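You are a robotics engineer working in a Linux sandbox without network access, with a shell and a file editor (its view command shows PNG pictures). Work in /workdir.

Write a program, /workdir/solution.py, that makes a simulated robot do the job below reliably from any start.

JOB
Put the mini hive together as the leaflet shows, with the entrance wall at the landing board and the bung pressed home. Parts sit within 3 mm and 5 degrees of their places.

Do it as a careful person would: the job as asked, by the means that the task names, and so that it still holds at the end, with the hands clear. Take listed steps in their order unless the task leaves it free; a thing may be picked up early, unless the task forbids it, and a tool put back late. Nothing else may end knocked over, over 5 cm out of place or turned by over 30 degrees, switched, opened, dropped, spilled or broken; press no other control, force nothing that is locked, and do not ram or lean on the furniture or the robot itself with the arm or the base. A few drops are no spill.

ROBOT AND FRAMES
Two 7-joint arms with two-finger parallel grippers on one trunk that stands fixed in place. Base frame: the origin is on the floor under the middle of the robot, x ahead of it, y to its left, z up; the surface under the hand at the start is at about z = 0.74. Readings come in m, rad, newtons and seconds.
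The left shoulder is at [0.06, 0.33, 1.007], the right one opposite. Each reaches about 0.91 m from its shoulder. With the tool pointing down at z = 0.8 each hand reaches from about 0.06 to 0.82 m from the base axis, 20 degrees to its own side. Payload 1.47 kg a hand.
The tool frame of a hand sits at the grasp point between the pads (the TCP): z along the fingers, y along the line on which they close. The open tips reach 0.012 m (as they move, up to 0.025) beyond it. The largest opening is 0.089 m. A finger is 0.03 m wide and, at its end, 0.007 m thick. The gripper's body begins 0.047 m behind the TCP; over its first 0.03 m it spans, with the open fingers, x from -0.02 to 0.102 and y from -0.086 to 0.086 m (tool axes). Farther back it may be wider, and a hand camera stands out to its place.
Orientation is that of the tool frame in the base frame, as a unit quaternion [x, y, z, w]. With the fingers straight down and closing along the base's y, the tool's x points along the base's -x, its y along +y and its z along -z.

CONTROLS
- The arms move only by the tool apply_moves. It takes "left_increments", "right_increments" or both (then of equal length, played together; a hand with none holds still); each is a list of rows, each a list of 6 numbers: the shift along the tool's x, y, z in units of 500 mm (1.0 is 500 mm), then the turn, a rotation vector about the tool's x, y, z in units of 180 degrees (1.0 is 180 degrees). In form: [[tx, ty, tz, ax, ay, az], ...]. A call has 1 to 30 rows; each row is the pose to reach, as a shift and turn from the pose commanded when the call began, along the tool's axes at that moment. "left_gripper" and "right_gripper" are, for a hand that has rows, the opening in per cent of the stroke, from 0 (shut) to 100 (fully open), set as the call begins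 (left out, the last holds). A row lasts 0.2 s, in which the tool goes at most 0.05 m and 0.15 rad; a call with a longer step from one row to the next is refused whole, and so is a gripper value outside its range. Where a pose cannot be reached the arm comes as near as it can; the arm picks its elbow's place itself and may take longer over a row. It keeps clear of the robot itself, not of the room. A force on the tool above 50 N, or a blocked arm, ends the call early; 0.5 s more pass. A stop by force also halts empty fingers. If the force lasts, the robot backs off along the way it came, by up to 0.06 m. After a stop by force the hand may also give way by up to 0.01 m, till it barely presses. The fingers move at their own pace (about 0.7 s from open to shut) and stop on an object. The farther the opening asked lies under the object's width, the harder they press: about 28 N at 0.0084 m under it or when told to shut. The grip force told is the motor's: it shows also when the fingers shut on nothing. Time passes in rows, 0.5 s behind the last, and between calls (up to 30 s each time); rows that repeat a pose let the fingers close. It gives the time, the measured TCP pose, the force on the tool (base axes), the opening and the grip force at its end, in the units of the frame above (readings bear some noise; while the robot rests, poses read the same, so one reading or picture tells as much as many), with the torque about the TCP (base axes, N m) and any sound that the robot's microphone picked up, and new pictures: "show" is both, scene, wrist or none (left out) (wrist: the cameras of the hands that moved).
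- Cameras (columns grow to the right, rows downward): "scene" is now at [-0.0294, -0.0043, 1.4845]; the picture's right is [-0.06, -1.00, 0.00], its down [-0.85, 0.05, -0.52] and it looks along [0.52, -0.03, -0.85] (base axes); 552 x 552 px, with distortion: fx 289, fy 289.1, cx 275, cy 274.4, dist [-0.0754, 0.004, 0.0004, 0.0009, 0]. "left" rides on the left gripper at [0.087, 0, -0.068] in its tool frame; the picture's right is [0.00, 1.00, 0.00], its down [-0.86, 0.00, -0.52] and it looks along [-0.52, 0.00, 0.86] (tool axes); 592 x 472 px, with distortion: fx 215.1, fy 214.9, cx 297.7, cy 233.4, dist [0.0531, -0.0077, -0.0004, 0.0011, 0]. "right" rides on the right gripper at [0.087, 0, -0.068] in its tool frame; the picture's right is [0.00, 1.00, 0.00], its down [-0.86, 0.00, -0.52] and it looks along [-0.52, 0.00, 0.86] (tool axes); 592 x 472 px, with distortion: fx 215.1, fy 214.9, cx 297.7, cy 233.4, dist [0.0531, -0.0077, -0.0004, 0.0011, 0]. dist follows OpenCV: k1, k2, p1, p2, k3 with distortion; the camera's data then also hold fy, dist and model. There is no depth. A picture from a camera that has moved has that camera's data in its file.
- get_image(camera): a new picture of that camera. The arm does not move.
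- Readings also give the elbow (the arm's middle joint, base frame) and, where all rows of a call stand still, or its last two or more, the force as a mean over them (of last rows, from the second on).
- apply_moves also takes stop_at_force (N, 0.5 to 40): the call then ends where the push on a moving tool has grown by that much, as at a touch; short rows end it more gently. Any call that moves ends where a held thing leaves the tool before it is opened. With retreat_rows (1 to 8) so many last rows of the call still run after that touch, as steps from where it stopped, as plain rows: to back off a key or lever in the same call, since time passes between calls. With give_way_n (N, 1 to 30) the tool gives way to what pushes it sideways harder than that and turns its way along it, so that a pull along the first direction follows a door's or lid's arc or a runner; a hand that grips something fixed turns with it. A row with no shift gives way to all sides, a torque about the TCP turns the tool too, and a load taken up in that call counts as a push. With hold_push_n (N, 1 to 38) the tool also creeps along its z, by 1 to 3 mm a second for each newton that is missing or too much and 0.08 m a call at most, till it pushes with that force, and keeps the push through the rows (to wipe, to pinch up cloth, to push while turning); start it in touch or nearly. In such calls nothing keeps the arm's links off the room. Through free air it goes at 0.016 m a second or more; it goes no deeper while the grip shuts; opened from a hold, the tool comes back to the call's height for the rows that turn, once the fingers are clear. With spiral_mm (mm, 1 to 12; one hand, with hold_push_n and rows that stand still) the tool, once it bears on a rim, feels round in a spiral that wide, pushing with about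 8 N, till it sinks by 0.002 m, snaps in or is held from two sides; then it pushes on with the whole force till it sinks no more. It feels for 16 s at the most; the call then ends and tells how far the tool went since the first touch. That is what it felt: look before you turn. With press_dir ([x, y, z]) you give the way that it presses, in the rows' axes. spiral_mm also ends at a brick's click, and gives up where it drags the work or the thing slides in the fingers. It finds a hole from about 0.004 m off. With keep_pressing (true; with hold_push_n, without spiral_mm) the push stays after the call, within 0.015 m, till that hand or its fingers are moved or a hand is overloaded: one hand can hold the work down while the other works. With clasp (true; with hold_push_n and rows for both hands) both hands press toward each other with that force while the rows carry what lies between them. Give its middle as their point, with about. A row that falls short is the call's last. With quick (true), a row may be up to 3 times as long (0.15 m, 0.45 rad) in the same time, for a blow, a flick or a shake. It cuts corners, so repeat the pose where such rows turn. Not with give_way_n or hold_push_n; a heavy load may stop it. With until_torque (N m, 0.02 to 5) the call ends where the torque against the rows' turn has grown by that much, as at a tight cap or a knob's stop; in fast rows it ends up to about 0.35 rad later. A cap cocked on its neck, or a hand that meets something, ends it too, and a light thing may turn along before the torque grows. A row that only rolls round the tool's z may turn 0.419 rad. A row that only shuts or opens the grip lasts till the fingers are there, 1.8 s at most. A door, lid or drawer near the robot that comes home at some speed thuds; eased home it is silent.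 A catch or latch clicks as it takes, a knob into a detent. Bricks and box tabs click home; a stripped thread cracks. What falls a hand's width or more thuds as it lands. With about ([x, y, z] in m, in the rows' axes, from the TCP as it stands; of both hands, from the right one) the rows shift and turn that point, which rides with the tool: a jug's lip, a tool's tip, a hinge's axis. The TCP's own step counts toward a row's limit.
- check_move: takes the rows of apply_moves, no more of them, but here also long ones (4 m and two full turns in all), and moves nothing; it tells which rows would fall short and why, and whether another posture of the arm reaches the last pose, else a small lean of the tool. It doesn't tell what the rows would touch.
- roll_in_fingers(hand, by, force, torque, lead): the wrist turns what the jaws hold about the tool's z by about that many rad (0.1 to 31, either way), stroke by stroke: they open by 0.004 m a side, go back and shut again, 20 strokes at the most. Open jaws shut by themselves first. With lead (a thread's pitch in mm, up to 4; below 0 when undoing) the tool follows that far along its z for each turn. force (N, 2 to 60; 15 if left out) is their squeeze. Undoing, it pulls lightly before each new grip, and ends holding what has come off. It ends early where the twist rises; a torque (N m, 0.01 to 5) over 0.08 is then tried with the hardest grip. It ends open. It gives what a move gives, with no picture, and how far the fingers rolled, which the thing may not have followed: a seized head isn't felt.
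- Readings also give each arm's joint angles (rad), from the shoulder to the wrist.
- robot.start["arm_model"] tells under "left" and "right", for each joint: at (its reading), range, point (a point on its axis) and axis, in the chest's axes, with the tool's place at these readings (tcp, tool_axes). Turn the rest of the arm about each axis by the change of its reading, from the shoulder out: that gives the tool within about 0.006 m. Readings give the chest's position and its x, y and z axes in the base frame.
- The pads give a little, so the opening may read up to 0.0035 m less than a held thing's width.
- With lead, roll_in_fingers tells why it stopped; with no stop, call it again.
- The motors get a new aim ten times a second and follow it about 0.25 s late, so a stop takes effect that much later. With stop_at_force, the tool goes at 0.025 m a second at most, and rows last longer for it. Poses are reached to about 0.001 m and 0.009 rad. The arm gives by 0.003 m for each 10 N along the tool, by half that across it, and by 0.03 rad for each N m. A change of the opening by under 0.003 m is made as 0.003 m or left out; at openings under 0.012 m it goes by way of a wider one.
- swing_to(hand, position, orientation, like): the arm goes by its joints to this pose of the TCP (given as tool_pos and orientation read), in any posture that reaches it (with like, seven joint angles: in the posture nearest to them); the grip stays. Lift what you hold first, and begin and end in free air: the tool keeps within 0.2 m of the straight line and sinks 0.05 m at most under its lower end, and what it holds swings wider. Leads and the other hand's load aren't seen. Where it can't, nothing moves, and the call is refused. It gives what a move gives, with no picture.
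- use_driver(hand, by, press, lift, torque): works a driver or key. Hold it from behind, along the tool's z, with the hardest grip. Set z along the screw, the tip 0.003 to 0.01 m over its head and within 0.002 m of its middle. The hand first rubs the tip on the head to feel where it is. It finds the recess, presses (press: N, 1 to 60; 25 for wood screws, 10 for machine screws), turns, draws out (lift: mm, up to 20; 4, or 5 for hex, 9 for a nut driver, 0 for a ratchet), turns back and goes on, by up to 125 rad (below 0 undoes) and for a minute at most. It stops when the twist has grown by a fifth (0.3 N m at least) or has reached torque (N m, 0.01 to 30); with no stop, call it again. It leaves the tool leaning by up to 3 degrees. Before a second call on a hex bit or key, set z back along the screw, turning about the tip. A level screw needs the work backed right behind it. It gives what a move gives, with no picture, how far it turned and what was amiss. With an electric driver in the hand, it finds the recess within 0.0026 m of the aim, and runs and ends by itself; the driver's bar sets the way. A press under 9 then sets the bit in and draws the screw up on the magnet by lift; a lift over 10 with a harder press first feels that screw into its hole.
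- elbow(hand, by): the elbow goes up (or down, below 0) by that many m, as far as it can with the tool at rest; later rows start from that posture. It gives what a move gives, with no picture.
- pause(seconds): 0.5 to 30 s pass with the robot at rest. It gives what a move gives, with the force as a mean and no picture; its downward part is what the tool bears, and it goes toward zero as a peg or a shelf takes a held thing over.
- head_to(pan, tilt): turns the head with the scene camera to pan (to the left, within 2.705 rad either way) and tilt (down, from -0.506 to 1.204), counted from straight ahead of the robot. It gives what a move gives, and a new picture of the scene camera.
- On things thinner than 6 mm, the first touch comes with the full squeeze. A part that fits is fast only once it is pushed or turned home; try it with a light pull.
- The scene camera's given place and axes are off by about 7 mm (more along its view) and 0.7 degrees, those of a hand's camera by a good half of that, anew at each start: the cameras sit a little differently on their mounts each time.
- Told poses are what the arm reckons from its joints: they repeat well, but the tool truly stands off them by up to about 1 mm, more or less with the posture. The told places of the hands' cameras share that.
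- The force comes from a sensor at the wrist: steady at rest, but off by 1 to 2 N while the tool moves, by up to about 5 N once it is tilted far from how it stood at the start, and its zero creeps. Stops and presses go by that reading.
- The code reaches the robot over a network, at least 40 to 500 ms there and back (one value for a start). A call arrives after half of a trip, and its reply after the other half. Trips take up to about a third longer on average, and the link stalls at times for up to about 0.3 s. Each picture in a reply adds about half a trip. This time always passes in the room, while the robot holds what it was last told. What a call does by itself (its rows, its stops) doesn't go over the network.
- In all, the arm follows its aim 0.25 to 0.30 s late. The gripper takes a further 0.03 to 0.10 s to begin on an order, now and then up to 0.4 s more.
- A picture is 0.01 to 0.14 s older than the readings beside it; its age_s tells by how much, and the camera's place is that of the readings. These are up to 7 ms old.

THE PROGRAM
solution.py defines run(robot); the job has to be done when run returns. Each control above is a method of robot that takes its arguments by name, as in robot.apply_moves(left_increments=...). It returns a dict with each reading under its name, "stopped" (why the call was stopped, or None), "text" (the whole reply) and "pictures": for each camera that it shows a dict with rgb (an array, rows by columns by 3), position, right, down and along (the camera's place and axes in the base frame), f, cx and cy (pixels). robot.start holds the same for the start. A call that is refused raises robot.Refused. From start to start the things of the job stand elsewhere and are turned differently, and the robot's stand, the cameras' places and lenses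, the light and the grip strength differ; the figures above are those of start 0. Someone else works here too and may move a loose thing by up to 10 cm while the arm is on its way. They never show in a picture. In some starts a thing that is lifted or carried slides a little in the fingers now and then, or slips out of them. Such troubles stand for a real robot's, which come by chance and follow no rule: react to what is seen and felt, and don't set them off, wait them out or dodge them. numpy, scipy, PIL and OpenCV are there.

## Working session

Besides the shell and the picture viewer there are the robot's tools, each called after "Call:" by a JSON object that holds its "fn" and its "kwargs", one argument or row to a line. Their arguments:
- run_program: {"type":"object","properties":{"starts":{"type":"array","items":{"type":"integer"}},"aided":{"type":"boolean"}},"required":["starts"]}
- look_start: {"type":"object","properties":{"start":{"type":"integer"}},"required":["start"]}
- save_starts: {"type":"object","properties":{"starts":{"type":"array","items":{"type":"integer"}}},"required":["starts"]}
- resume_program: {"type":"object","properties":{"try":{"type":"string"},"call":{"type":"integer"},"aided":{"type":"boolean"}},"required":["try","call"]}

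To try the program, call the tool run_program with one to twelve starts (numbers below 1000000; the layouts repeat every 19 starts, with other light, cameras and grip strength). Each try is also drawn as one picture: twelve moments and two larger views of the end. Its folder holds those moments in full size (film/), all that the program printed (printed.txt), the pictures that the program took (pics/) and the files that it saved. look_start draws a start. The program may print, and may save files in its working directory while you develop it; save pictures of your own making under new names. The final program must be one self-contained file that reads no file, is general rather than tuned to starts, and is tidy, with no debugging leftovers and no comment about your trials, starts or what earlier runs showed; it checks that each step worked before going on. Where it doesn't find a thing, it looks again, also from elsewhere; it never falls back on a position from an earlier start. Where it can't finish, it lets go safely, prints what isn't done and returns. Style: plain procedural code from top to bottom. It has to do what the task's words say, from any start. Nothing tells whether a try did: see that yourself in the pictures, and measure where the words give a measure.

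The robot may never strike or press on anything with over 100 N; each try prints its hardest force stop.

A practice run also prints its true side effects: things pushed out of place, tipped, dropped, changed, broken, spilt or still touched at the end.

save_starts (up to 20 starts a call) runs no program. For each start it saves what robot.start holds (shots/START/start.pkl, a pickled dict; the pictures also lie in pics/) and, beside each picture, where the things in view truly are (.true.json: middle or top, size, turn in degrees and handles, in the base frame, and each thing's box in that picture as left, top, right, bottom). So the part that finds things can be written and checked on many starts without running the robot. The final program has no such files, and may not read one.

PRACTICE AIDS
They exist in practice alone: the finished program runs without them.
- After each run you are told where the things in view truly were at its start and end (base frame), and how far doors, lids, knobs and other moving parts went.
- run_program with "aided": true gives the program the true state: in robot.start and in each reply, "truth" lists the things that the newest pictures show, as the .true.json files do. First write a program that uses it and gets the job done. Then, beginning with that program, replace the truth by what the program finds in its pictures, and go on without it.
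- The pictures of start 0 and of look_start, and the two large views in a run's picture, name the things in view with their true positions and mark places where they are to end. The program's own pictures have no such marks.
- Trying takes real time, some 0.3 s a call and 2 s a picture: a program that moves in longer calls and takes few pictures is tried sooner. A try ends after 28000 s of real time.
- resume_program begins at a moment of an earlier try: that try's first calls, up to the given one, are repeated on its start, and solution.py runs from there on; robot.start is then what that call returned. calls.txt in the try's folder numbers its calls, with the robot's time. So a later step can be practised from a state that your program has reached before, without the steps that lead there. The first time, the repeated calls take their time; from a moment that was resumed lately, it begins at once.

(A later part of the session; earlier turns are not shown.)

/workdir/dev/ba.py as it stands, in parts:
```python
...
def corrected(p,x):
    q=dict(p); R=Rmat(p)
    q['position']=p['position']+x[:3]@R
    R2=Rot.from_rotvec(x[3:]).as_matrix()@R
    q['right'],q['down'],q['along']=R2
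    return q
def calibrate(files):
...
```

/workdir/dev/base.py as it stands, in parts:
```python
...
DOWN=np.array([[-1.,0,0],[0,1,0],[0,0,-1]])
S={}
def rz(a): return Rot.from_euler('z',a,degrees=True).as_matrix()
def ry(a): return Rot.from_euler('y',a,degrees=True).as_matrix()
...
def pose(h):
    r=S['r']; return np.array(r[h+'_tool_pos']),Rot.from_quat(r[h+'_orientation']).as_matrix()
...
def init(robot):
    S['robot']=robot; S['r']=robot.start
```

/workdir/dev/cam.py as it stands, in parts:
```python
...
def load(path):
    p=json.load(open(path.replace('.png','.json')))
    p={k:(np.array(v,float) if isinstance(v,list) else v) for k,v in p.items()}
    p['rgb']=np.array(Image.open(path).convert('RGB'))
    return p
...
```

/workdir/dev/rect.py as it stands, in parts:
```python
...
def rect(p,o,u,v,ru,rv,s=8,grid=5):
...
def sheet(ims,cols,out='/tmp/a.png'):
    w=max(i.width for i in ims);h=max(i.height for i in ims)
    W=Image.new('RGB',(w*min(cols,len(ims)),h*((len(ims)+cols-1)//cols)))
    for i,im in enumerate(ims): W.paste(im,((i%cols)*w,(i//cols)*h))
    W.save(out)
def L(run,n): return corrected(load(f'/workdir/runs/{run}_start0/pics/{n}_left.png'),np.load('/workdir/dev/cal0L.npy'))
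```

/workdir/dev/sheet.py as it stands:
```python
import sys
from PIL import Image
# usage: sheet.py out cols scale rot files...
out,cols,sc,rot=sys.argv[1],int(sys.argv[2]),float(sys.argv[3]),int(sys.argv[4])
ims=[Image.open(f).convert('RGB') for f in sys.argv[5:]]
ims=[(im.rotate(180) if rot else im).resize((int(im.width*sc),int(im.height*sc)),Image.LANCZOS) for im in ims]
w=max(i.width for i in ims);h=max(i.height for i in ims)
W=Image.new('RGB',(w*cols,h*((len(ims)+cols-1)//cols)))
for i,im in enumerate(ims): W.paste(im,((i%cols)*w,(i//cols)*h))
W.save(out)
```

View /tmp/b.png

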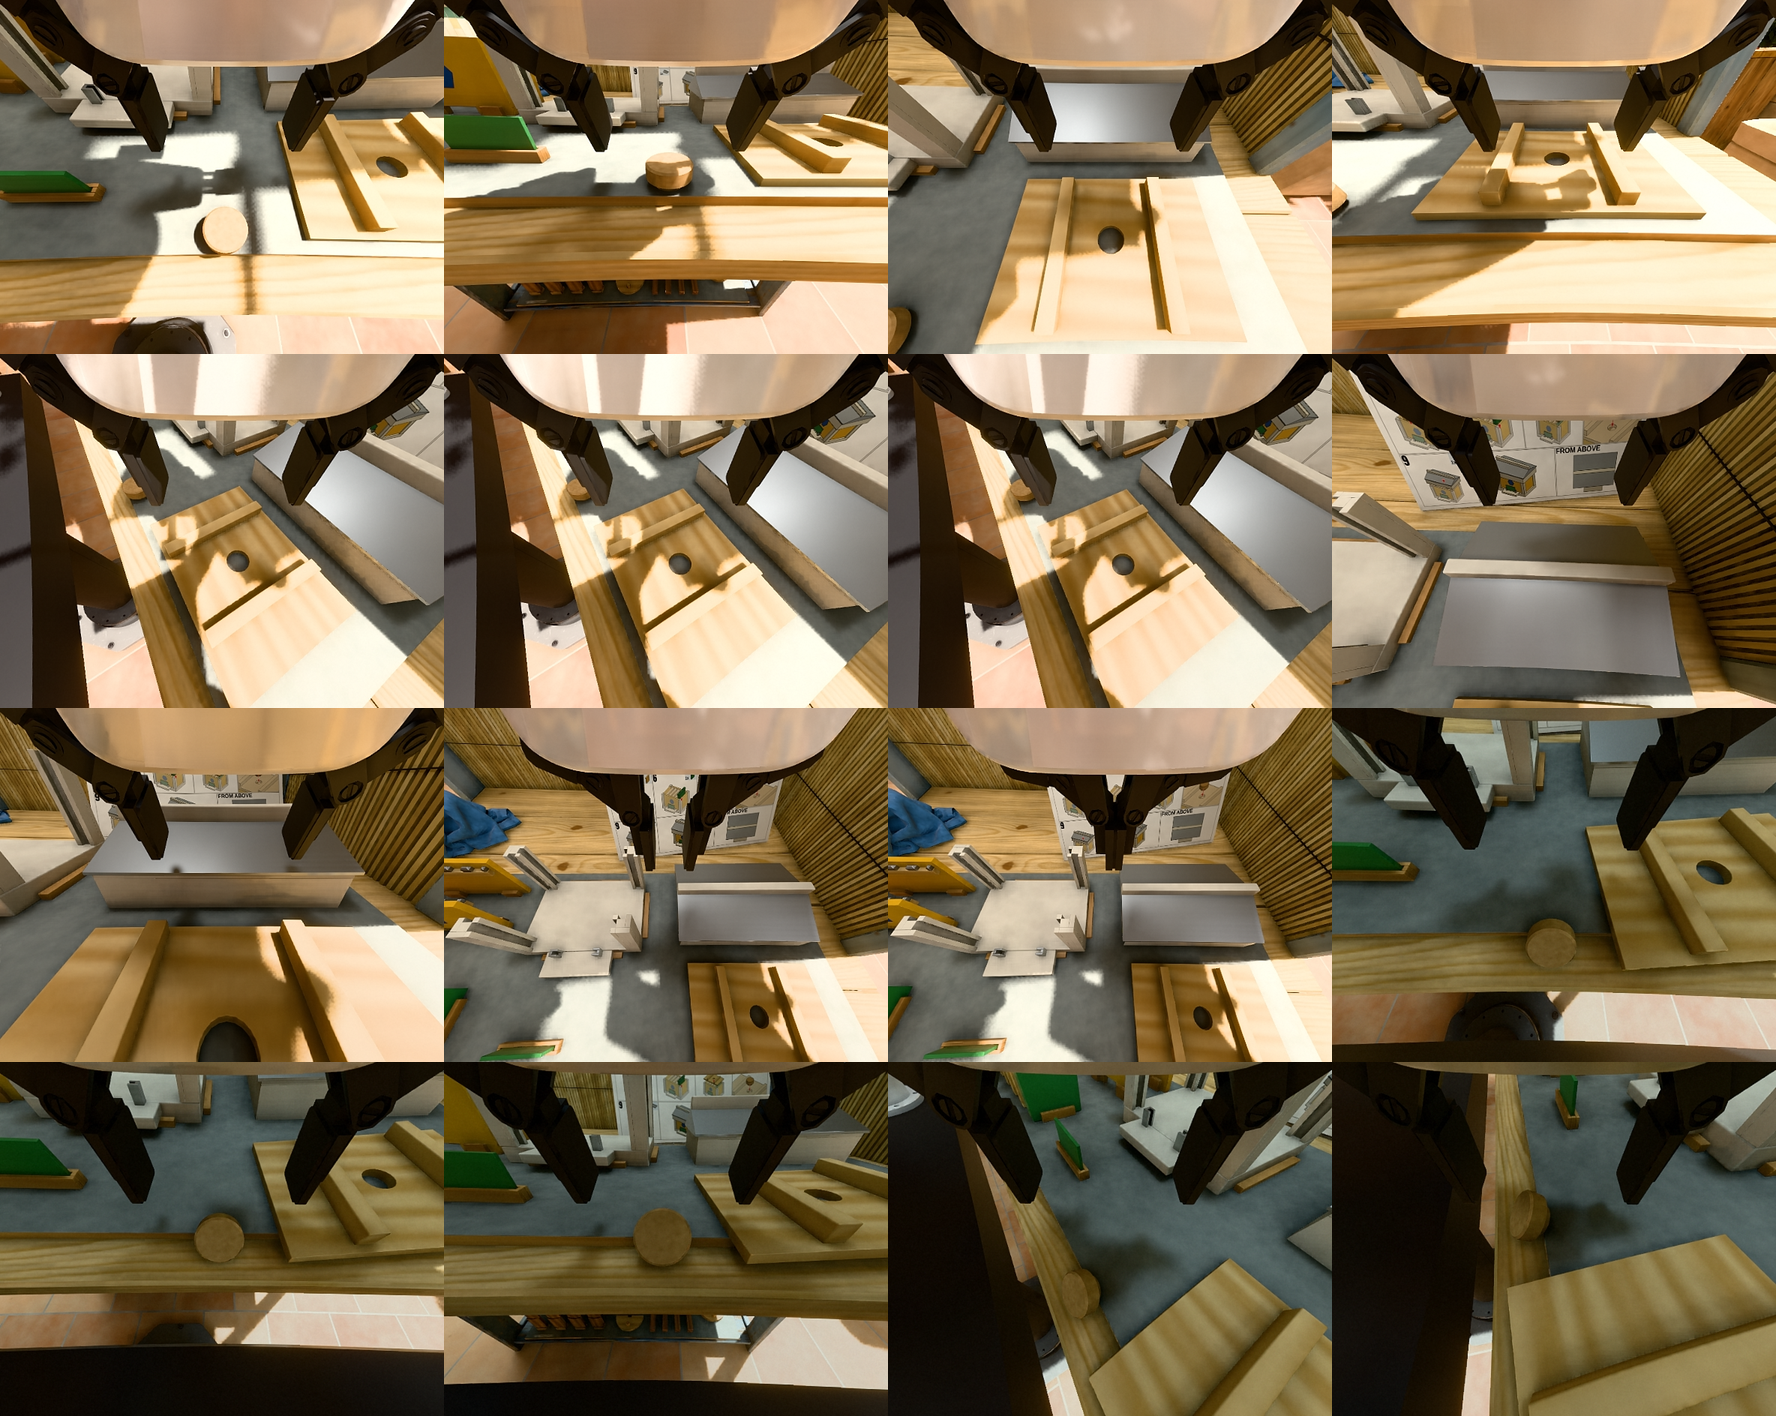

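```bash
cd /workdir; grep -E "right_tool_pos|right_orient|right_joint|right_elbow|stopped|leant|out of reach" runs/005_start2/printed.txt | cut -c1-200 | head -16; cd dev; python3 - <<'E'
from rect import *
from ba import calibrate
import glob
x=calibrate(sorted(glob.glob('../runs/005_start2/pics/*right.png'))); np.save('cal2R.npy',x)
F=sorted(glob.glob('../runs/005_start2/pics/*right.png')); P=[corrected(load(f),x) for f in F]
Y=[0,1,0];X=[1,0,0];Z=[0,0,1]
ims=[rect(P[2],[0.307,-0.168,0.75],Y,Z,(-28,28),(-15,35),9),
rect(P[1],[0.307,-0.168,0.769],Y,X,(-28,28),(-25,25),9),
rect(L('005','011') if 0 else corrected(load(sorted(glob.glob('../runs/005_start0/pics/*left.png'))[6]),np.load('cal0L.npy')),[0.233,-0.179,0.75],X,Z,(-28,28),(-20,30),9),
]
sheet(ims,3)
ims=[rect(P[4],[0.373,-0.34,0.772],Y,X,(-80,80),(-80,80),5),
rect(P[4],[0.373,-0.34,0.758],Y,X,(-30,110),(-80,80),5),
rect(P[5],[0.373-0.072,-0.34,0.75],Y,Z,(-40,110),(-10,40),5),
rect(P[12],[0.56,-0.34,0.75],Y,Z,(-30,130),(40,100),5),
rect(P[11],[0.56,-0.34,0.832],Y,X,(-30,130),(-90,20),5),
rect(P[12],[0.56-0.085,-0.34,0.75],Y,Z,(-30,130),(-10,60),5),
]
W=Image.new('RGB',(1610,1500))
for im,xy in zip(ims,((0,0),(805,0),(0,805),(805,805),(805,1110-0),(0,1060))): W.paste(im,xy)
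A=Image.open('/tmp/a.png'); V=Image.new('RGB',(1610,1500+A.height)); V.paste(A,(0,0)); V.paste(W,(0,A.height)); V.save('/tmp/a.png')
E
```

```text
right_tool_pos: [0.5947, -0.3352, 0.9189]
right_orientation: [-0.021, 1.0, -0.001, -0.003]
right_joint angles: [2.138, -1.532, -1.197, 1.738, -1.463, 1.937, -2.423]
right_elbow: [0.2581, -0.5499, 1.0379]
the right forearm leant on something, up to 46 N
stopped in row 8 (right hand): the arm was blocked (forearm on something outside); the commanded pose is now the measured one
dict_keys(['stopped', 'text', 't', 'left_tool_pos', 'left_orientation', 'left_wrist_force', 'left_moment', 'left_gripper_width', 'left_grasp_force', 'left_joint angles', 'left_elbow', 'right_tool_pos'
{'stopped': None, 'text': 'right hand would fall short: row 1 (row 1: joint 1 at its end (1 is at the shoulder); short by 0.075 m and 0.0 rad; no clear posture reaches the last pose from here; it does
23 pairs
466 median 0.5102178451686398 0.36137891237562547 t mm [  1.3892401    6.51803474 -14.36412097] rot deg [ 0.00240928  0.2847656  -0.39936684]
sd [1.09097006 1.47314636 1.63470725 1.51658629 1.14990405 1.75927783]
```

View /tmp/a.png

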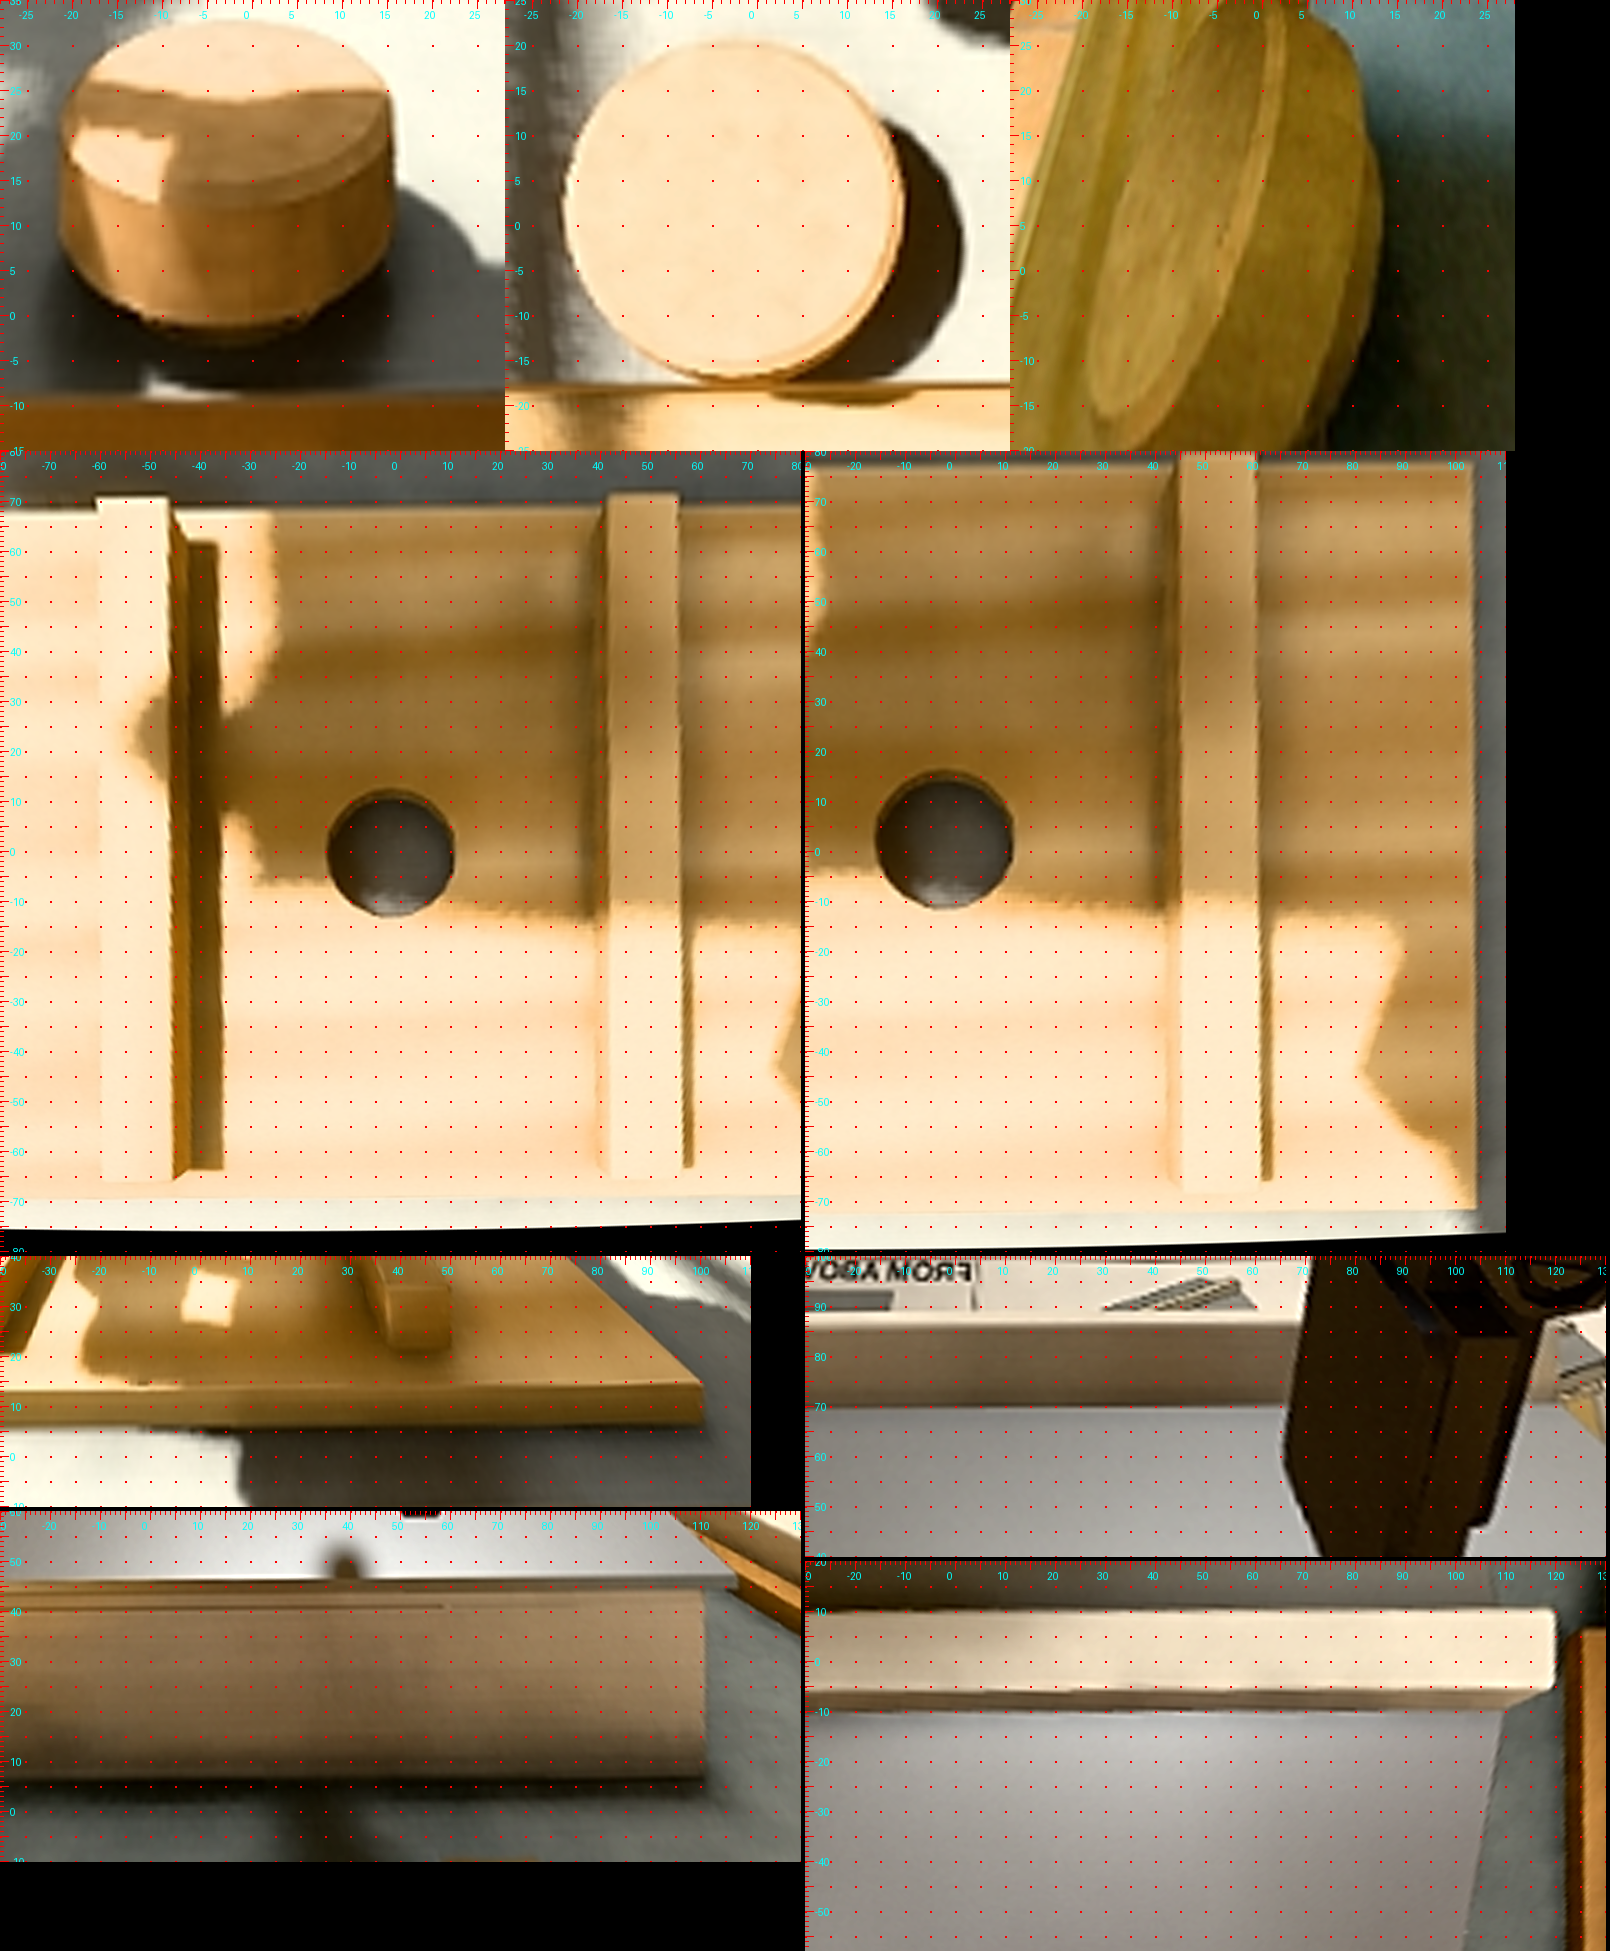

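```bash
cd /workdir/dev; python3 - <<'E'
from rect import *
Y=[0,1,0];X=[1,0,0];Z=[0,0,1]
ims=[]
for s,b in ((0,(0.42,-0.05)),(10,(0.57,-0.2)),(14,(0.62,-0.1))):
    p=load(f'../shots/{s}/pics/000_scene.png')
    ims.append(rect(p,[b[0],b[1],0.74],[0,-10,0],[10,0,0],(-65,75),(-30,70),4,grid=5))
for s,b in ((0,(0.42,-0.05)),(3,(0.42,-0.2)),(14,(0.62,-0.1))):
    p=load(f'../shots/{s}/pics/000_right.png')
    ims.append(rect(p,[b[0],b[1],0.74],[0,-10,0],[10,0,0],(-65,75),(-30,70),4,grid=5))
sheet(ims,3)
E
```

```text
(no output)
```

View /tmp/a.png

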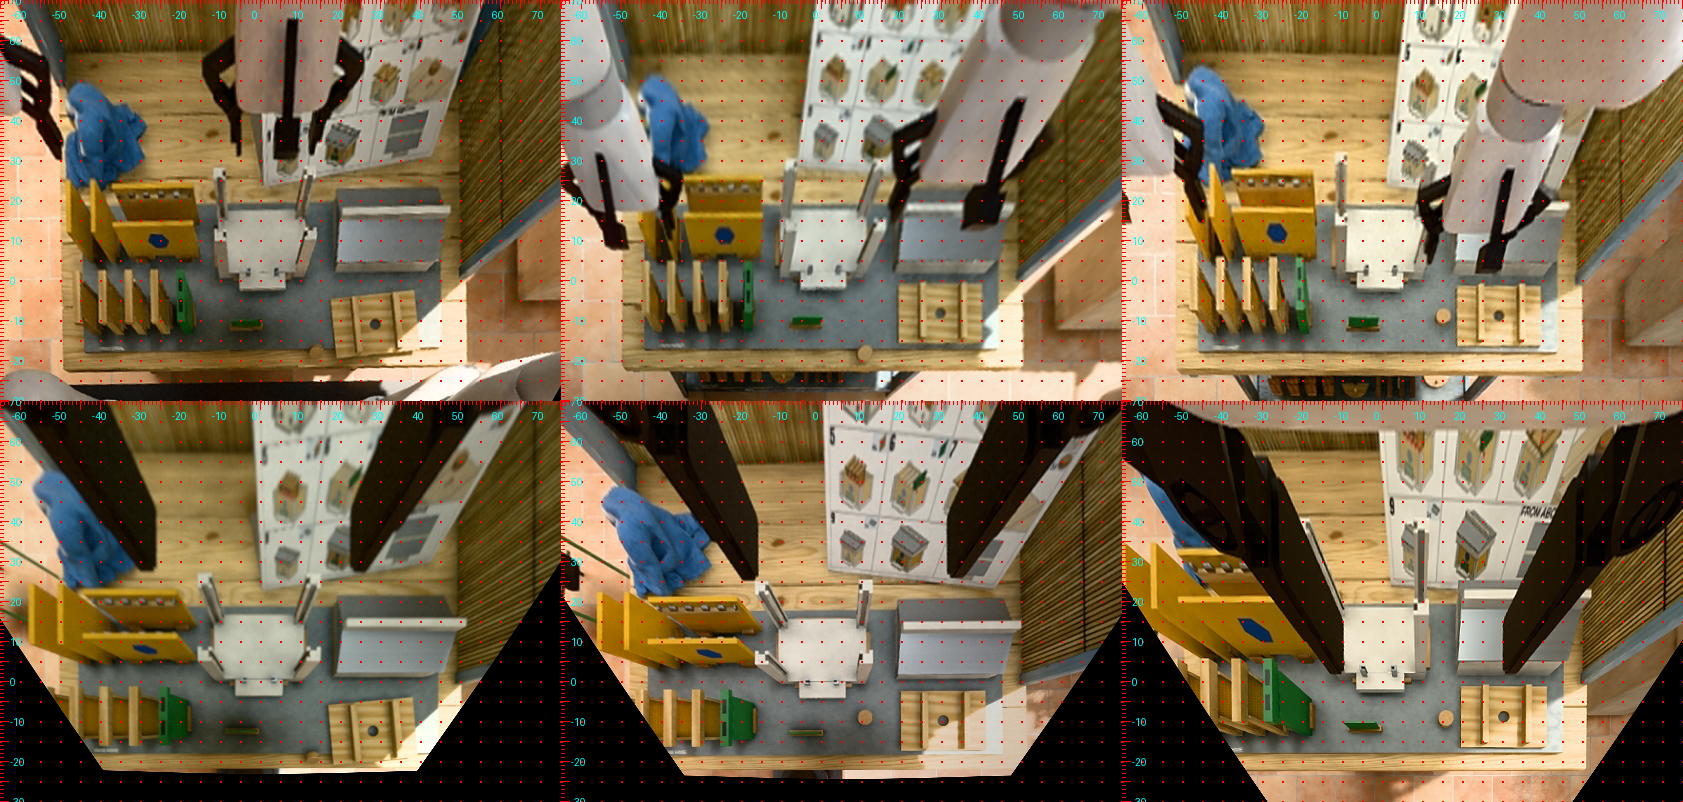

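```bash
cd /workdir/dev; cat > kin.py <<'E'
import numpy as np,pickle
from scipy.spatial.transform import Rotation as Rot
st=pickle.load(open('/workdir/shots/2/start.pkl','rb'))
AM=st['arm_model']; CH=np.array(st['chest position'])
def rod(a,t):
    K=np.array([[0,-a[2],a[1]],[a[2],0,-a[0]],[-a[1],a[0],0]])
    return np.eye(3)+np.sin(t)*K+(1-np.cos(t))*K@K
def fk(h,q):
    m=AM[h]; R=np.eye(3); t=CH.copy(); P=[];A=[]
    for i in range(7):
        a=np.array(m['axis'][i]); a=a/np.linalg.norm(a); c=np.array(m['point'][i])
        P.append(R@c+t); A.append(R@a)
        Ri=rod(a,q[i]-m['at'][i]); t=t+R@(c-Ri@c); R=R@Ri
    return R@np.array(m['tcp'])+t, R@np.array(m['tool_axes']).T, np.array(P), np.array(A)
E
python3 - <<'E'
from kin import *
np.set_printoptions(precision=3,suppress=True)
for h,q in (('right',[2.138, -1.532, -1.197, 1.738, -1.463, 1.937, -2.423]),('right',[0.464, -0.874, -0.122, 2.608, -0.424, 0.81, -2.59]),('left',[-0.572, 1.902, 2.164, 2.166, -1.56, 2.232, -3.058]),('right',[0]*7),('left',[0]*7)):
    p,R,P,A=fk(h,q); print(p,Rot.from_matrix(R).as_quat()); print(P); 
    if q[0]==0: print(A)
for s in range(19):
    t=pickle.load(open(f'/workdir/shots/{s}/start.pkl','rb')); print(s,t['left_joint angles'],t['right_joint angles'])
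E
grep -n -E "stopped|out of reach|leant|left_joint|^[a-zA-Z ]+ \[" ../runs/004_start0/printed.txt | cut -c1-220 | head -20
```

```text
[ 0.595 -0.335  0.919] [-0.021  1.    -0.001 -0.002]
[[ 0.06  -0.33   1.007]
 [ 0.06  -0.33   1.007]
 [ 0.217 -0.577  1.018]
 [ 0.258 -0.55   1.037]
 [ 0.541 -0.387  1.166]
 [ 0.541 -0.387  1.166]
 [ 0.596 -0.335  1.069]]
[ 0.42  -0.25   1.099] [-0.002  0.946  0.002  0.324]
[[ 0.06  -0.33   1.007]
 [ 0.06  -0.33   1.007]
 [-0.141 -0.431  1.195]
 [-0.108 -0.421  1.235]
 [ 0.217 -0.291  1.254]
 [ 0.217 -0.291  1.254]
 [ 0.328 -0.251  1.218]]
[0.43  0.11  0.908] [0.646 0.763 0.004 0.009]
[[0.06  0.33  1.007]
 [0.06  0.33  1.007]
 [0.293 0.48  0.912]
 [0.324 0.449 0.939]
 [0.42  0.187 1.154]
 [0.42  0.187 1.154]
 [0.428 0.111 1.057]]
[-0.041 -0.33   1.889] [ 0. -0.  1. -0.]
[[ 0.06  -0.33   1.007]
 [ 0.06  -0.33   1.007]
 [ 0.06  -0.33   1.3  ]
 [ 0.113 -0.33   1.3  ]
 [ 0.035 -0.33   1.642]
 [ 0.035 -0.33   1.642]
 [-0.041 -0.33   1.739]]
[[ 0.  0.  1.]
 [ 0.  1.  0.]
 [-0. -0.  1.]
 [-0.  1. -0.]
 [-0.  0.  1.]
 [-0.  1.  0.]
 [ 0. -0.  1.]]
[-0.041  0.33   1.889] [ 0. -0.  1.  0.]
[[ 0.06   0.33   1.007]
 [ 0.06   0.33   1.007]
 [ 0.06   0.33   1.3  ]
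 [ 0.112  0.33   1.3  ]
 [ 0.035  0.33   1.642]
 [ 0.035  0.33   1.642]
 [-0.041  0.33   1.739]]
[[ 0.  0. -1.]
 [ 0.  1.  0.]
 [-0.  0. -1.]
 [ 0.  1. -0.]
 [-0.  0. -1.]
 [ 0.  1.  0.]
 [-0.  0. -1.]]
0 [1.236, -0.778, -0.648, 2.082, -0.443, 1.71, -2.466] [0.646, -0.145, 0.061, 1.826, 0.009, 1.461, -2.436]
1 [1.052, -0.347, -0.365, 1.967, -0.122, 1.501, -2.423] [1.316, -0.733, -0.705, 2.08, -0.45, 1.651, -2.431]
2 [1.428, -0.766, -0.81, 2.176, -0.527, 1.55, -2.353] [0.309, 0.063, 0.222, 1.56, -0.014, 1.518, -2.609]
3 [0.501, -0.014, 0.075, 1.909, -0.002, 1.248, -2.569] [1.314, -0.74, -0.691, 2.049, -0.447, 1.691, -2.435]
4 [1.063, -0.377, -0.386, 2.096, -0.141, 1.398, -2.416] [1.417, -0.534, -0.822, 2.08, -0.386, 1.452, -2.424]
5 [0.675, -0.325, -0.267, 2.14, -0.086, 1.316, -2.697] [1.03, -0.415, -0.361, 2.051, -0.145, 1.484, -2.435]
6 [1.244, -0.239, -0.693, 1.958, -0.155, 1.372, -2.543] [1.361, -0.611, -0.771, 2.091, -0.412, 1.518, -2.431]
7 [0.482, -0.087, 0.047, 1.922, 0.003, 1.306, -2.615] [1.508, -0.74, -0.853, 1.941, -0.539, 1.717, -2.421]
8 [0.674, -0.305, -0.246, 2.016, -0.073, 1.421, -2.695] [1.609, -0.766, -1.004, 2.1, -0.625, 1.529, -2.349]
9 [0.494, -0.061, 0.052, 1.909, 0.003, 1.293, -2.597] [1.471, -0.794, -0.85, 1.948, -0.576, 1.751, -2.461]
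10 [0.696, -0.218, -0.236, 2.091, -0.052, 1.264, -2.658] [1.314, -0.74, -0.691, 2.049, -0.449, 1.693, -2.436]
11 [1.464, -0.728, -0.792, 2.061, -0.497, 1.632, -2.356] [1.47, -0.319, -0.909, 2.115, -0.265, 1.239, -2.468]
12 [0.812, -0.216, -0.124, 1.995, -0.028, 1.363, -2.445] [1.311, -0.723, -0.693, 2.042, -0.44, 1.686, -2.44]
13 [0.927, -0.155, -0.401, 1.93, -0.061, 1.356, -2.599] [1.293, -0.759, -0.719, 2.168, -0.471, 1.59, -2.426]
14 [0.634, -0.398, -0.258, 2.025, -0.099, 1.503, -2.738] [1.414, -0.511, -0.852, 2.154, -0.386, 1.356, -2.426]
15 [1.066, -0.417, -0.389, 2.049, -0.155, 1.484, -2.421] [1.052, -0.372, -0.372, 2.028, -0.133, 1.463, -2.423]
16 [1.056, -0.428, -0.38, 2.016, -0.155, 1.527, -2.429] [0.986, -0.428, -0.332, 2.018, -0.136, 1.529, -2.452]
17 [0.702, -0.213, -0.227, 1.965, -0.049, 1.384, -2.655] [1.1, -0.487, -0.419, 2.032, -0.192, 1.562, -2.414]
18 [1.262, -0.473, -0.745, 2.162, -0.323, 1.349, -2.492] [0.543, -0.105, -0.026, 1.916, 0.0, 1.33, -2.625]
1:post FL [0.42, 0.04, 0.97] [0.507, 0.0401, 0.902] [0.349, -6.283]
2:post FR [0.42, -0.14, 0.97] [0.5085, -0.1401, 0.9034] [0.524, -5.76]
3:post BL [0.49, 0.04, 0.97] [0.5754, 0.0394, 0.9008] [0.175, -6.283]
4:mid [0.41, -0.05, 0.97] [0.4978, -0.0495, 0.902] [0.524, -6.109]
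5:guides [0.4, -0.05, 0.89] [0.4877, -0.0506, 0.8217] [0.524, -6.109]
7:mid [0.4, -0.05, 0.98] [0.487, -0.0505, 0.9114] [0.524, -6.109]
8:side [0.49, 0.04, 0.98] [0.4888, -0.0482, 0.9114] [0.0, -6.109]
9:side BL [0.55, 0.04, 0.97] [0.4892, -0.0478, 0.9115] [0.0, -6.109]
10:walls side [0.51, 0.25, 0.96] [0.4894, -0.0454, 0.9112] [0.0, -6.109]
11:short side [0.51, 0.44, 0.96] [0.4897, -0.0404, 0.9101] [0.0, -6.109]
12:frames side [0.325, 0.44, 0.95] [0.4306, 0.0979, 0.8988] [0.0, -6.109]
20:left_joint angles: [-0.567, 1.89, 2.136, 2.149, -1.555, 2.208, -3.06]
22:left hand out of reach, approached as far as the arm can: row 1 (row 1: joint 7 at its end (1 is at the shoulder); short by 0.034 m and 0.052 rad)
32:the left forearm leant on something, up to 33 N
37:stopped in row 2 (left hand): the arm was blocked (forearm on something outside); the commanded pose is now the measured one
38:frames side low [0.325, 0.5, 0.87] [0.4308, 0.103, 0.9014] [0.0, -6.109]
46:left_joint angles: [-0.572, 1.902, 2.164, 2.166, -1.56, 2.232, -3.058]
48:left hand out of reach, approached as far as the arm can: row 1 (row 1: joint 2, 7 at its end (1 is at the shoulder); short by 0.021 m and 0.017 rad)
58:the left forearm leant on something, up to 46 N
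64:stopped in row 2 (left hand): the arm was blocked (forearm on something outside); the commanded pose is now the measured one
```

```bash
cd /workdir; cat > dev/ex4.py <<'E'
def quat(R): return Rot.from_matrix(R).as_quat().tolist()
def run(robot):
    init(robot); log=[]
    C={}
    def rel(h,p,R,n=1,hold=0,**kw):
        p0,R0=C[h]
        d=R0.T@(np.array(p)-p0); w=Rot.from_matrix(R0.T@R).as_rotvec()
        n=max(n,int(np.ceil(max(np.linalg.norm(d)/0.045,np.linalg.norm(w)/0.14))))
        rows=[list(d*k/n/0.5)+list(w*k/n/np.pi) for k in range(1,n+1)]; rows+=[rows[-1]]*hold
        q0=S['r'][h+'_joint angles']; t0=S['r']['t']
        r=S['r']=robot.apply_moves(**{h+'_increments':rows},**kw); C[h]=(np.array(p),R)
        a,A=pose(h)
        print('d',np.round(R0@d*1e3,1),np.round(np.degrees(R0@w),1),'n',n,hold,'dt %.1f'%(r['t']-t0),'err',np.round((a-p)*1e3,1),np.round(np.degrees(Rot.from_matrix(A@R.T).as_rotvec()),2),r[h+'_joint angles'],np.round(r[h+'_wrist_force'],1))
        log.append((h,q0,list(p),quat(R),r[h+'_joint angles'],n))
    def swing(h,p,R,like=None):
        t0=S['r']['t']
        r=S['r']=robot.swing_to(hand=h,position=list(p),orientation=quat(R),**({'like':like} if like else {})); C[h]=(np.array(p),R)
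        a,A=pose(h)
        print('swing dt %.1f'%(r['t']-t0),'err',np.round((a-p)*1e3,1),np.round(np.degrees(Rot.from_matrix(A@R.T).as_rotvec()),2),r[h+'_joint angles'],[k for k in r if k not in robot.start])
    swing('right',[0.42,-0.2,1.0],rz(90)@DOWN,[0.4,0,0,1.9,0,1.3,-1.2])
    R=rz(-90)@ry(-55)@DOWN
    swing('left',np.array([0.42,0.06,1.07])-R@[0.087,0,-0.068],R,[0,0,0,2,1,1.3,2])
    for g in (100,30,10):
        rel('right',*C['right'],right_gripper=g,hold=2); robot.get_image(camera='left')
    swing('right',[0.42,-0.2,1.0],DOWN,[0.4,0,0,1.9,0,1.3,-2.7]); robot.get_image(camera='left')
    swing('left',[0.35,0.35,1.05],DOWN,[0,0,0,2,0,1.3,-2.9])
    p=np.array([0.42,-0.2,1.0])
    for k in range(2): rel('right',p,DOWN,hold=3)
    S['r']=robot.pause(seconds=2); print(pose('right')[0],S['r']['right_joint angles'])
    for d,n in (([0.03,0,0],1),([0,0,0],1),([0.03,0,0],6),([0,0,0],6),([0,0.03,0],1),([0,0,0],1),([0,0,-0.03],1),([0,0,0],1),([0,0,-0.03],8),([0,0,0],8),([0.0005,0,0],1),([0.001,0,0],1),([0.0005,0,0],1),([0,0,0],1),([0,0.0005,0],1),([0,0.001,0],1),([0,0,0],1)):
        rel('right',p+d,DOWN,n)
    for a in (0.2,0.4,0.6,0.4,0.2,0,10,0): rel('right',p,rz(a)@DOWN)
    for d,R in (([0.1,0.1,0],DOWN),([0.1,0.1,0],rz(60)@DOWN),([0,0.2,0],rz(90)@ry(-30)@DOWN),([0,0,0],DOWN),([-0.1,-0.15,-0.1],DOWN),([0,0,0],DOWN)):
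        rel('right',p+d,R)
    json.dump(log,open('log.json','w'))
E
cat dev/base.py dev/ex4.py > solution.py
```

```text
(no output)
```

Call:
{"fn": "run_program", "kwargs": {
  "starts": [0]
}}

```text
start 0: the program ran to its end; ended at 76 s after 45 calls; force stops 0; side effects: none; picture: runs/006_start0/film.png
truly, at the start (base frame, m): entrance wall middle [0.474, 0.185, 0.802], turned -90.0 degrees; short wall middle [0.51, 0.363, 0.802], turned -90.0 degrees; plain long wall middle [0.546, 0.185, 0.802], turned 90.0 degrees; short wall middle [0.51, 0.311, 0.802], turned -90.0 degrees; wax frame middle [0.325, 0.355, 0.797], turned -90.0 degrees; wax frame middle [0.325, 0.299, 0.797], turned -90.0 degrees; wax frame middle [0.325, 0.243, 0.797], turned -90.0 degrees; wax frame middle [0.325, 0.187, 0.797], turned -90.0 degrees; frame feeder middle [0.325, 0.131, 0.797], turned -90.0 degrees; entrance gate middle [0.295, -0.01, 0.77], turned -90.0 degrees; crown board middle [0.295, -0.324, 0.761], turned 95.0 degrees; hive roof middle [0.51, -0.34, 0.791], turned -90.0 degrees; cork bung middle [0.233, -0.179, 0.756], turned 111.0 degrees; hive floor middle [0.471, -0.05, 0.813], turned -90.0 degrees; mini hive work board middle [0.42, -0.05, 0.753], turned -90.0 degrees
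truly, at the end (base frame, m): entrance wall middle [0.474, 0.185, 0.802], turned -90.0 degrees; short wall middle [0.51, 0.363, 0.802], turned -90.0 degrees; plain long wall middle [0.546, 0.185, 0.802], turned 90.0 degrees; short wall middle [0.51, 0.311, 0.802], turned -90.0 degrees; wax frame middle [0.325, 0.355, 0.797], turned -90.0 degrees; wax frame middle [0.325, 0.299, 0.797], turned -90.0 degrees; wax frame middle [0.325, 0.243, 0.797], turned -90.0 degrees; wax frame middle [0.325, 0.187, 0.797], turned -90.0 degrees; frame feeder middle [0.325, 0.131, 0.797], turned -90.0 degrees; entrance gate middle [0.295, -0.01, 0.77], turned -90.0 degrees; crown board middle [0.295, -0.324, 0.761], turned 95.0 degrees; hive roof middle [0.51, -0.34, 0.791], turned -90.0 degrees; cork bung middle [0.233, -0.179, 0.756], turned 111.0 degrees; hive floor middle [0.471, -0.05, 0.813], turned -90.0 degrees; mini hive work board middle [0.42, -0.05, 0.753], turned -90.0 degrees; mini hive leaflet middle [0.772, -0.25, 0.873], turned -80.0 degrees
339, 2.26, -0.113, 1.196, -2.695] [-0.1  0.2  0.2]
d [0.  0.5 0. ] [0. 0. 0.] n 1 0 dt 0.9 err [ 0.  -0.1  0. ] [0.11 0.   0.  ] [0.728, -0.332, -0.339, 2.26, -0.113, 1.196, -2.695] [0.  0.2 0.2]
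d [ 0. -1.  0.] [0. 0. 0.] n 1 0 dt 0.9 err [ 0.1 -0.4  0. ] [0.11 0.   0.  ] [0.726, -0.333, -0.339, 2.262, -0.115, 1.197, -2.697] [-0.4 -0.2  0.4]
d [0. 0. 0.] [0.  0.  0.2] n 1 0 dt 1.0 err [ 0.1 -0.3  0. ] [ 0.11  0.   -0.2 ] [0.726, -0.333, -0.339, 2.262, -0.115, 1.197, -2.697] [-0.3 -0.2  0.3]
d [0. 0. 0.] [0.  0.  0.2] n 1 0 dt 0.9 err [ 0.1 -0.3  0. ] [0.11 0.   0.17] [0.728, -0.333, -0.34, 2.262, -0.115, 1.197, -2.705] [-0.6  0.   0.5]
d [0. 0. 0.] [0.  0.  0.2] n 1 0 dt 0.9 err [ 0.1 -0.3  0. ] [ 0.11  0.   -0.14] [0.728, -0.333, -0.34, 2.262, -0.115, 1.197, -2.704] [-0.4  0.1  0.3]
d [0. 0. 0.] [ 0.   0.  -0.2] n 1 0 dt 0.9 err [ 0.1 -0.3  0. ] [0.11 0.   0.06] [0.728, -0.333, -0.34, 2.262, -0.115, 1.197, -2.704] [-0.5  0.3  0.2]
d [0. 0. 0.] [ 0.   0.  -0.2] n 1 0 dt 0.9 err [ 0.1 -0.3  0. ] [ 0.11  0.   -0.2 ] [0.726, -0.333, -0.339, 2.262, -0.115, 1.197, -2.695] [-0.6  0.3  0.2]
d [0. 0. 0.] [ 0.   0.  -0.2] n 1 0 dt 0.9 err [ 0.1 -0.3  0. ] [0.11 0.   0.  ] [0.726, -0.333, -0.339, 2.262, -0.115, 1.197, -2.697] [-0.6  0.3  0.1]
d [0. 0. 0.] [ 0.  0. 10.] n 2 0 dt 1.1 err [ 0.1 -0.4 -0.1] [ 0.11  0.01 -0.02] [0.75, -0.335, -0.36, 2.262, -0.122, 1.197, -2.862] [-0.4  0.5  0.3]
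d [0. 0. 0.] [  0.   0. -10.] n 2 0 dt 1.1 err [ 0.  -0.2  0.1] [ 0.11  0.   -0.34] [0.723, -0.332, -0.335, 2.262, -0.113, 1.196, -2.691] [0.1 0.2 0. ]
d [100. 100.   0.] [0. 0. 0.] n 4 0 dt 1.5 err [0.4 0.3 0.3] [ 0.11  0.11 -0.11] [0.759, 0.138, -0.316, 1.785, 0.047, 1.227, -2.709] [-0.6  0.3  0.4]
d [0. 0. 0.] [ 0.  0. 60.] n 8 0 dt 3.6 err [-0.9  0.5  0.2] [-0.1  -0.06  0.  ] [-0.674, 1.038, 1.792, 1.71, -1.009, 1.688, -3.056] [0.  0.8 0.3]
d [-100.  100.    0.] [29.3 -7.9 29.3] n 6 0 dt 1.8 err [ 29.1 -29.4  -0.3] [-9.13  2.32 -8.96] [-0.414, 1.888, 2.347, 2.026, -1.553, 2.032, -3.06] [-0.1  0.7  0.1]
d [  -0. -200.   -0.] [-23.5  23.5 -87.8] n 12 0 dt 4.0 err [  0.6 -25.   31.3] [-8.84  2.53 -8.73] [-0.801, 1.457, 2.267, 1.972, -1.11, 2.304, -1.63] [-0.1  0.7  0.3]
d [-100. -150. -100.] [0. 0. 0.] n 5 0 dt 2.5 err [-25.6 -21.   58.8] [-8.84  2.53 -8.73] [-1.457, 1.787, 2.386, 2.552, -0.962, 2.342, -1.791] [0.2 0.4 0.1]
d [100. 150. 100.] [0. 0. 0.] n 5 0 dt 2.5 err [ -0.3 -26.5  30.8] [-8.84  2.41 -8.73] [-0.913, 1.333, 2.201, 1.997, -1.038, 2.169, -1.703] [-0.1  0.   0. ]
```

```bash
cd /workdir; head -27 runs/006_start0/printed.txt | cut -c1-170; python3 dev/sheet.py /tmp/b.png 2 1.4 1 $(ls runs/006_start0/pics/*left.png | sed -n '2,5p')
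```

```text
swing dt 4.6 err [ 0.4  0.3 -0.3] [ 0.24  0.24 -0.08] [-1.548, -1.532, 0.918, 2.128, 1.154, 2.093, 0.915] []
swing dt 5.4 err [0.3 0.4 0.1] [-0.2  -0.03  0.11] [0.499, -0.22, 0.045, 2.178, 1.1, 0.916, 1.524] []
d [0. 0. 0.] [0. 0. 0.] n 1 2 dt 1.3 err [ 0.2 -0.5  0. ] [0.24 0.24 0.  ] [-1.546, -1.531, 0.918, 2.129, 1.152, 2.091, 0.911] [-0.1  0.1  0. ]
d [0. 0. 0.] [0. 0. 0.] n 1 2 dt 1.9 err [ 0.2 -0.5  0. ] [0.24 0.24 0.  ] [-1.546, -1.531, 0.918, 2.129, 1.152, 2.091, 0.911] [-0.2  0.5  0.1]
d [0. 0. 0.] [0. 0. 0.] n 1 2 dt 1.8 err [ 0.2 -0.5  0. ] [0.24 0.24 0.  ] [-1.546, -1.531, 0.918, 2.129, 1.152, 2.091, 0.911] [-0.3  0.2 -0.1]
swing dt 5.1 err [-0.2  0.4 -0.1] [ 0.23  0.   -0.23] [0.744, -0.335, -0.354, 2.264, -0.119, 1.196, -2.686] []
swing dt 5.9 err [ 0.3  0.5 -0.4] [-0.11  0.    0.11] [0.759, -0.815, -0.56, 2.353, -0.396, 1.525, -2.768] []
d [0. 0. 0.] [0. 0. 0.] n 1 3 dt 1.5 err [-0.2  0.4 -0.2] [ 0.23  0.11 -0.23] [0.744, -0.335, -0.354, 2.262, -0.119, 1.197, -2.686] [-0.2  0.4  0.4]
d [0. 0. 0.] [0. 0. 0.] n 1 3 dt 1.6 err [-0.2  0.4 -0.2] [ 0.23  0.11 -0.23] [0.744, -0.335, -0.354, 2.262, -0.119, 1.197, -2.686] [-0.2  0.6  0.3]
[ 0.4198 -0.1996  0.9998] [0.744, -0.335, -0.354, 2.262, -0.119, 1.197, -2.686]
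d [30.  0.  0.] [0. 0. 0.] n 1 0 dt 0.9 err [ 0.5 -0.1  0.1] [ 0.23  0.11 -0.23] [0.744, -0.232, -0.389, 2.171, -0.089, 1.189, -2.742] [0.4 0.8 0.2]
d [-30.   0.   0.] [0. 0. 0.] n 1 0 dt 0.9 err [0.3 0.4 0. ] [ 0.23  0.   -0.11] [0.74, -0.335, -0.351, 2.262, -0.119, 1.196, -2.688] [-0.3  0.  -0.1]
d [30.  0.  0.] [0. 0. 0.] n 6 0 dt 1.9 err [-0.3 -0.1  0.2] [ 0.23  0.11 -0.23] [0.74, -0.236, -0.384, 2.173, -0.091, 1.187, -2.74] [-0.3  0.5  0.6]
d [-30.   0.   0.] [0. 0. 0.] n 6 0 dt 1.9 err [-0.5  0.2  0.5] [ 0.23  0.   -0.23] [0.737, -0.335, -0.347, 2.262, -0.117, 1.197, -2.688] [-0.2  0.4  0.6]
d [ 0. 30.  0.] [0. 0. 0.] n 1 0 dt 0.9 err [-0.2  0.2  0.3] [ 0.11  0.11 -0.23] [0.764, -0.29, -0.312, 2.227, -0.093, 1.192, -2.641] [0. 0. 0.]
d [  0. -30.   0.] [0. 0. 0.] n 1 0 dt 0.9 err [-0.3  0.2  0.2] [0.23 0.   0.  ] [0.733, -0.335, -0.346, 2.262, -0.115, 1.197, -2.693] [ 0.  -0.1 -0.1]
d [  0.   0. -30.] [0. 0. 0.] n 1 0 dt 0.9 err [-0.4 -0.8 -0.4] [0.11 0.11 0.  ] [0.73, -0.312, -0.354, 2.332, -0.117, 1.108, -2.698] [-0.1  0.6  0.3]
d [ 0.  0. 30.] [0. 0. 0.] n 1 0 dt 1.0 err [-0.7  0.1  0.1] [0.23 0.   0.  ] [0.73, -0.337, -0.342, 2.265, -0.117, 1.196, -2.693] [-0.2 -0.1  0.1]
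d [  0.   0. -30.] [0. 0. 0.] n 8 0 dt 2.3 err [ 0.1  0.  -0.2] [0.11 0.11 0.  ] [0.728, -0.309, -0.351, 2.33, -0.115, 1.107, -2.698] [-0.1  0.2  0.4]
d [ 0.  0. 30.] [0. 0. 0.] n 8 0 dt 2.3 err [ 0.2 -0.2  0.1] [0.11 0.   0.  ] [0.726, -0.333, -0.339, 2.262, -0.115, 1.197, -2.695] [-0.3  0.5  0.2]
d [0.5 0.  0. ] [0. 0. 0.] n 1 0 dt 0.9 err [-0.3 -0.2 -0.1] [0.11 0.   0.  ] [0.726, -0.333, -0.34, 2.262, -0.115, 1.197, -2.695] [-0.2  0.5  0.2]
d [0.5 0.  0. ] [0. 0. 0.] n 1 0 dt 0.9 err [ 0.  -0.4 -0.2] [0.11 0.   0.  ] [0.726, -0.33, -0.34, 2.258, -0.113, 1.196, -2.698] [-0.1  0.3  0.4]
d [-0.5  0.   0. ] [0. 0. 0.] n 1 0 dt 0.9 err [-0.4 -0.3 -0.2] [0.11 0.   0.  ] [0.726, -0.333, -0.339, 2.262, -0.115, 1.197, -2.695] [-0.2  0.3  0.5]
d [-0.5  0.   0. ] [0. 0. 0.] n 1 0 dt 0.9 err [ 0.1 -0.3 -0.2] [0.11 0.   0.  ] [0.726, -0.333, -0.339, 2.262, -0.115, 1.197, -2.697] [0.  0.2 0.6]
d [0.  0.5 0. ] [0. 0. 0.] n 1 0 dt 0.9 err [0.  0.5 0. ] [0.11 0.   0.  ] [0.728, -0.332, -0.339, 2.26, -0.113, 1.196, -2.695] [-0.1  0.2  0.2]
d [0.  0.5 0. ] [0. 0. 0.] n 1 0 dt 0.9 err [ 0.  -0.1  0. ] [0.11 0.   0.  ] [0.728, -0.332, -0.339, 2.26, -0.113, 1.196, -2.695] [0.  0.2 0.2]
d [ 0. -1.  0.] [0. 0. 0.] n 1 0 dt 0.9 err [ 0.1 -0.4  0. ] [0.11 0.   0.  ] [0.726, -0.333, -0.339, 2.262, -0.115, 1.197, -2.697] [-0.4 -0.2  0.4]
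```

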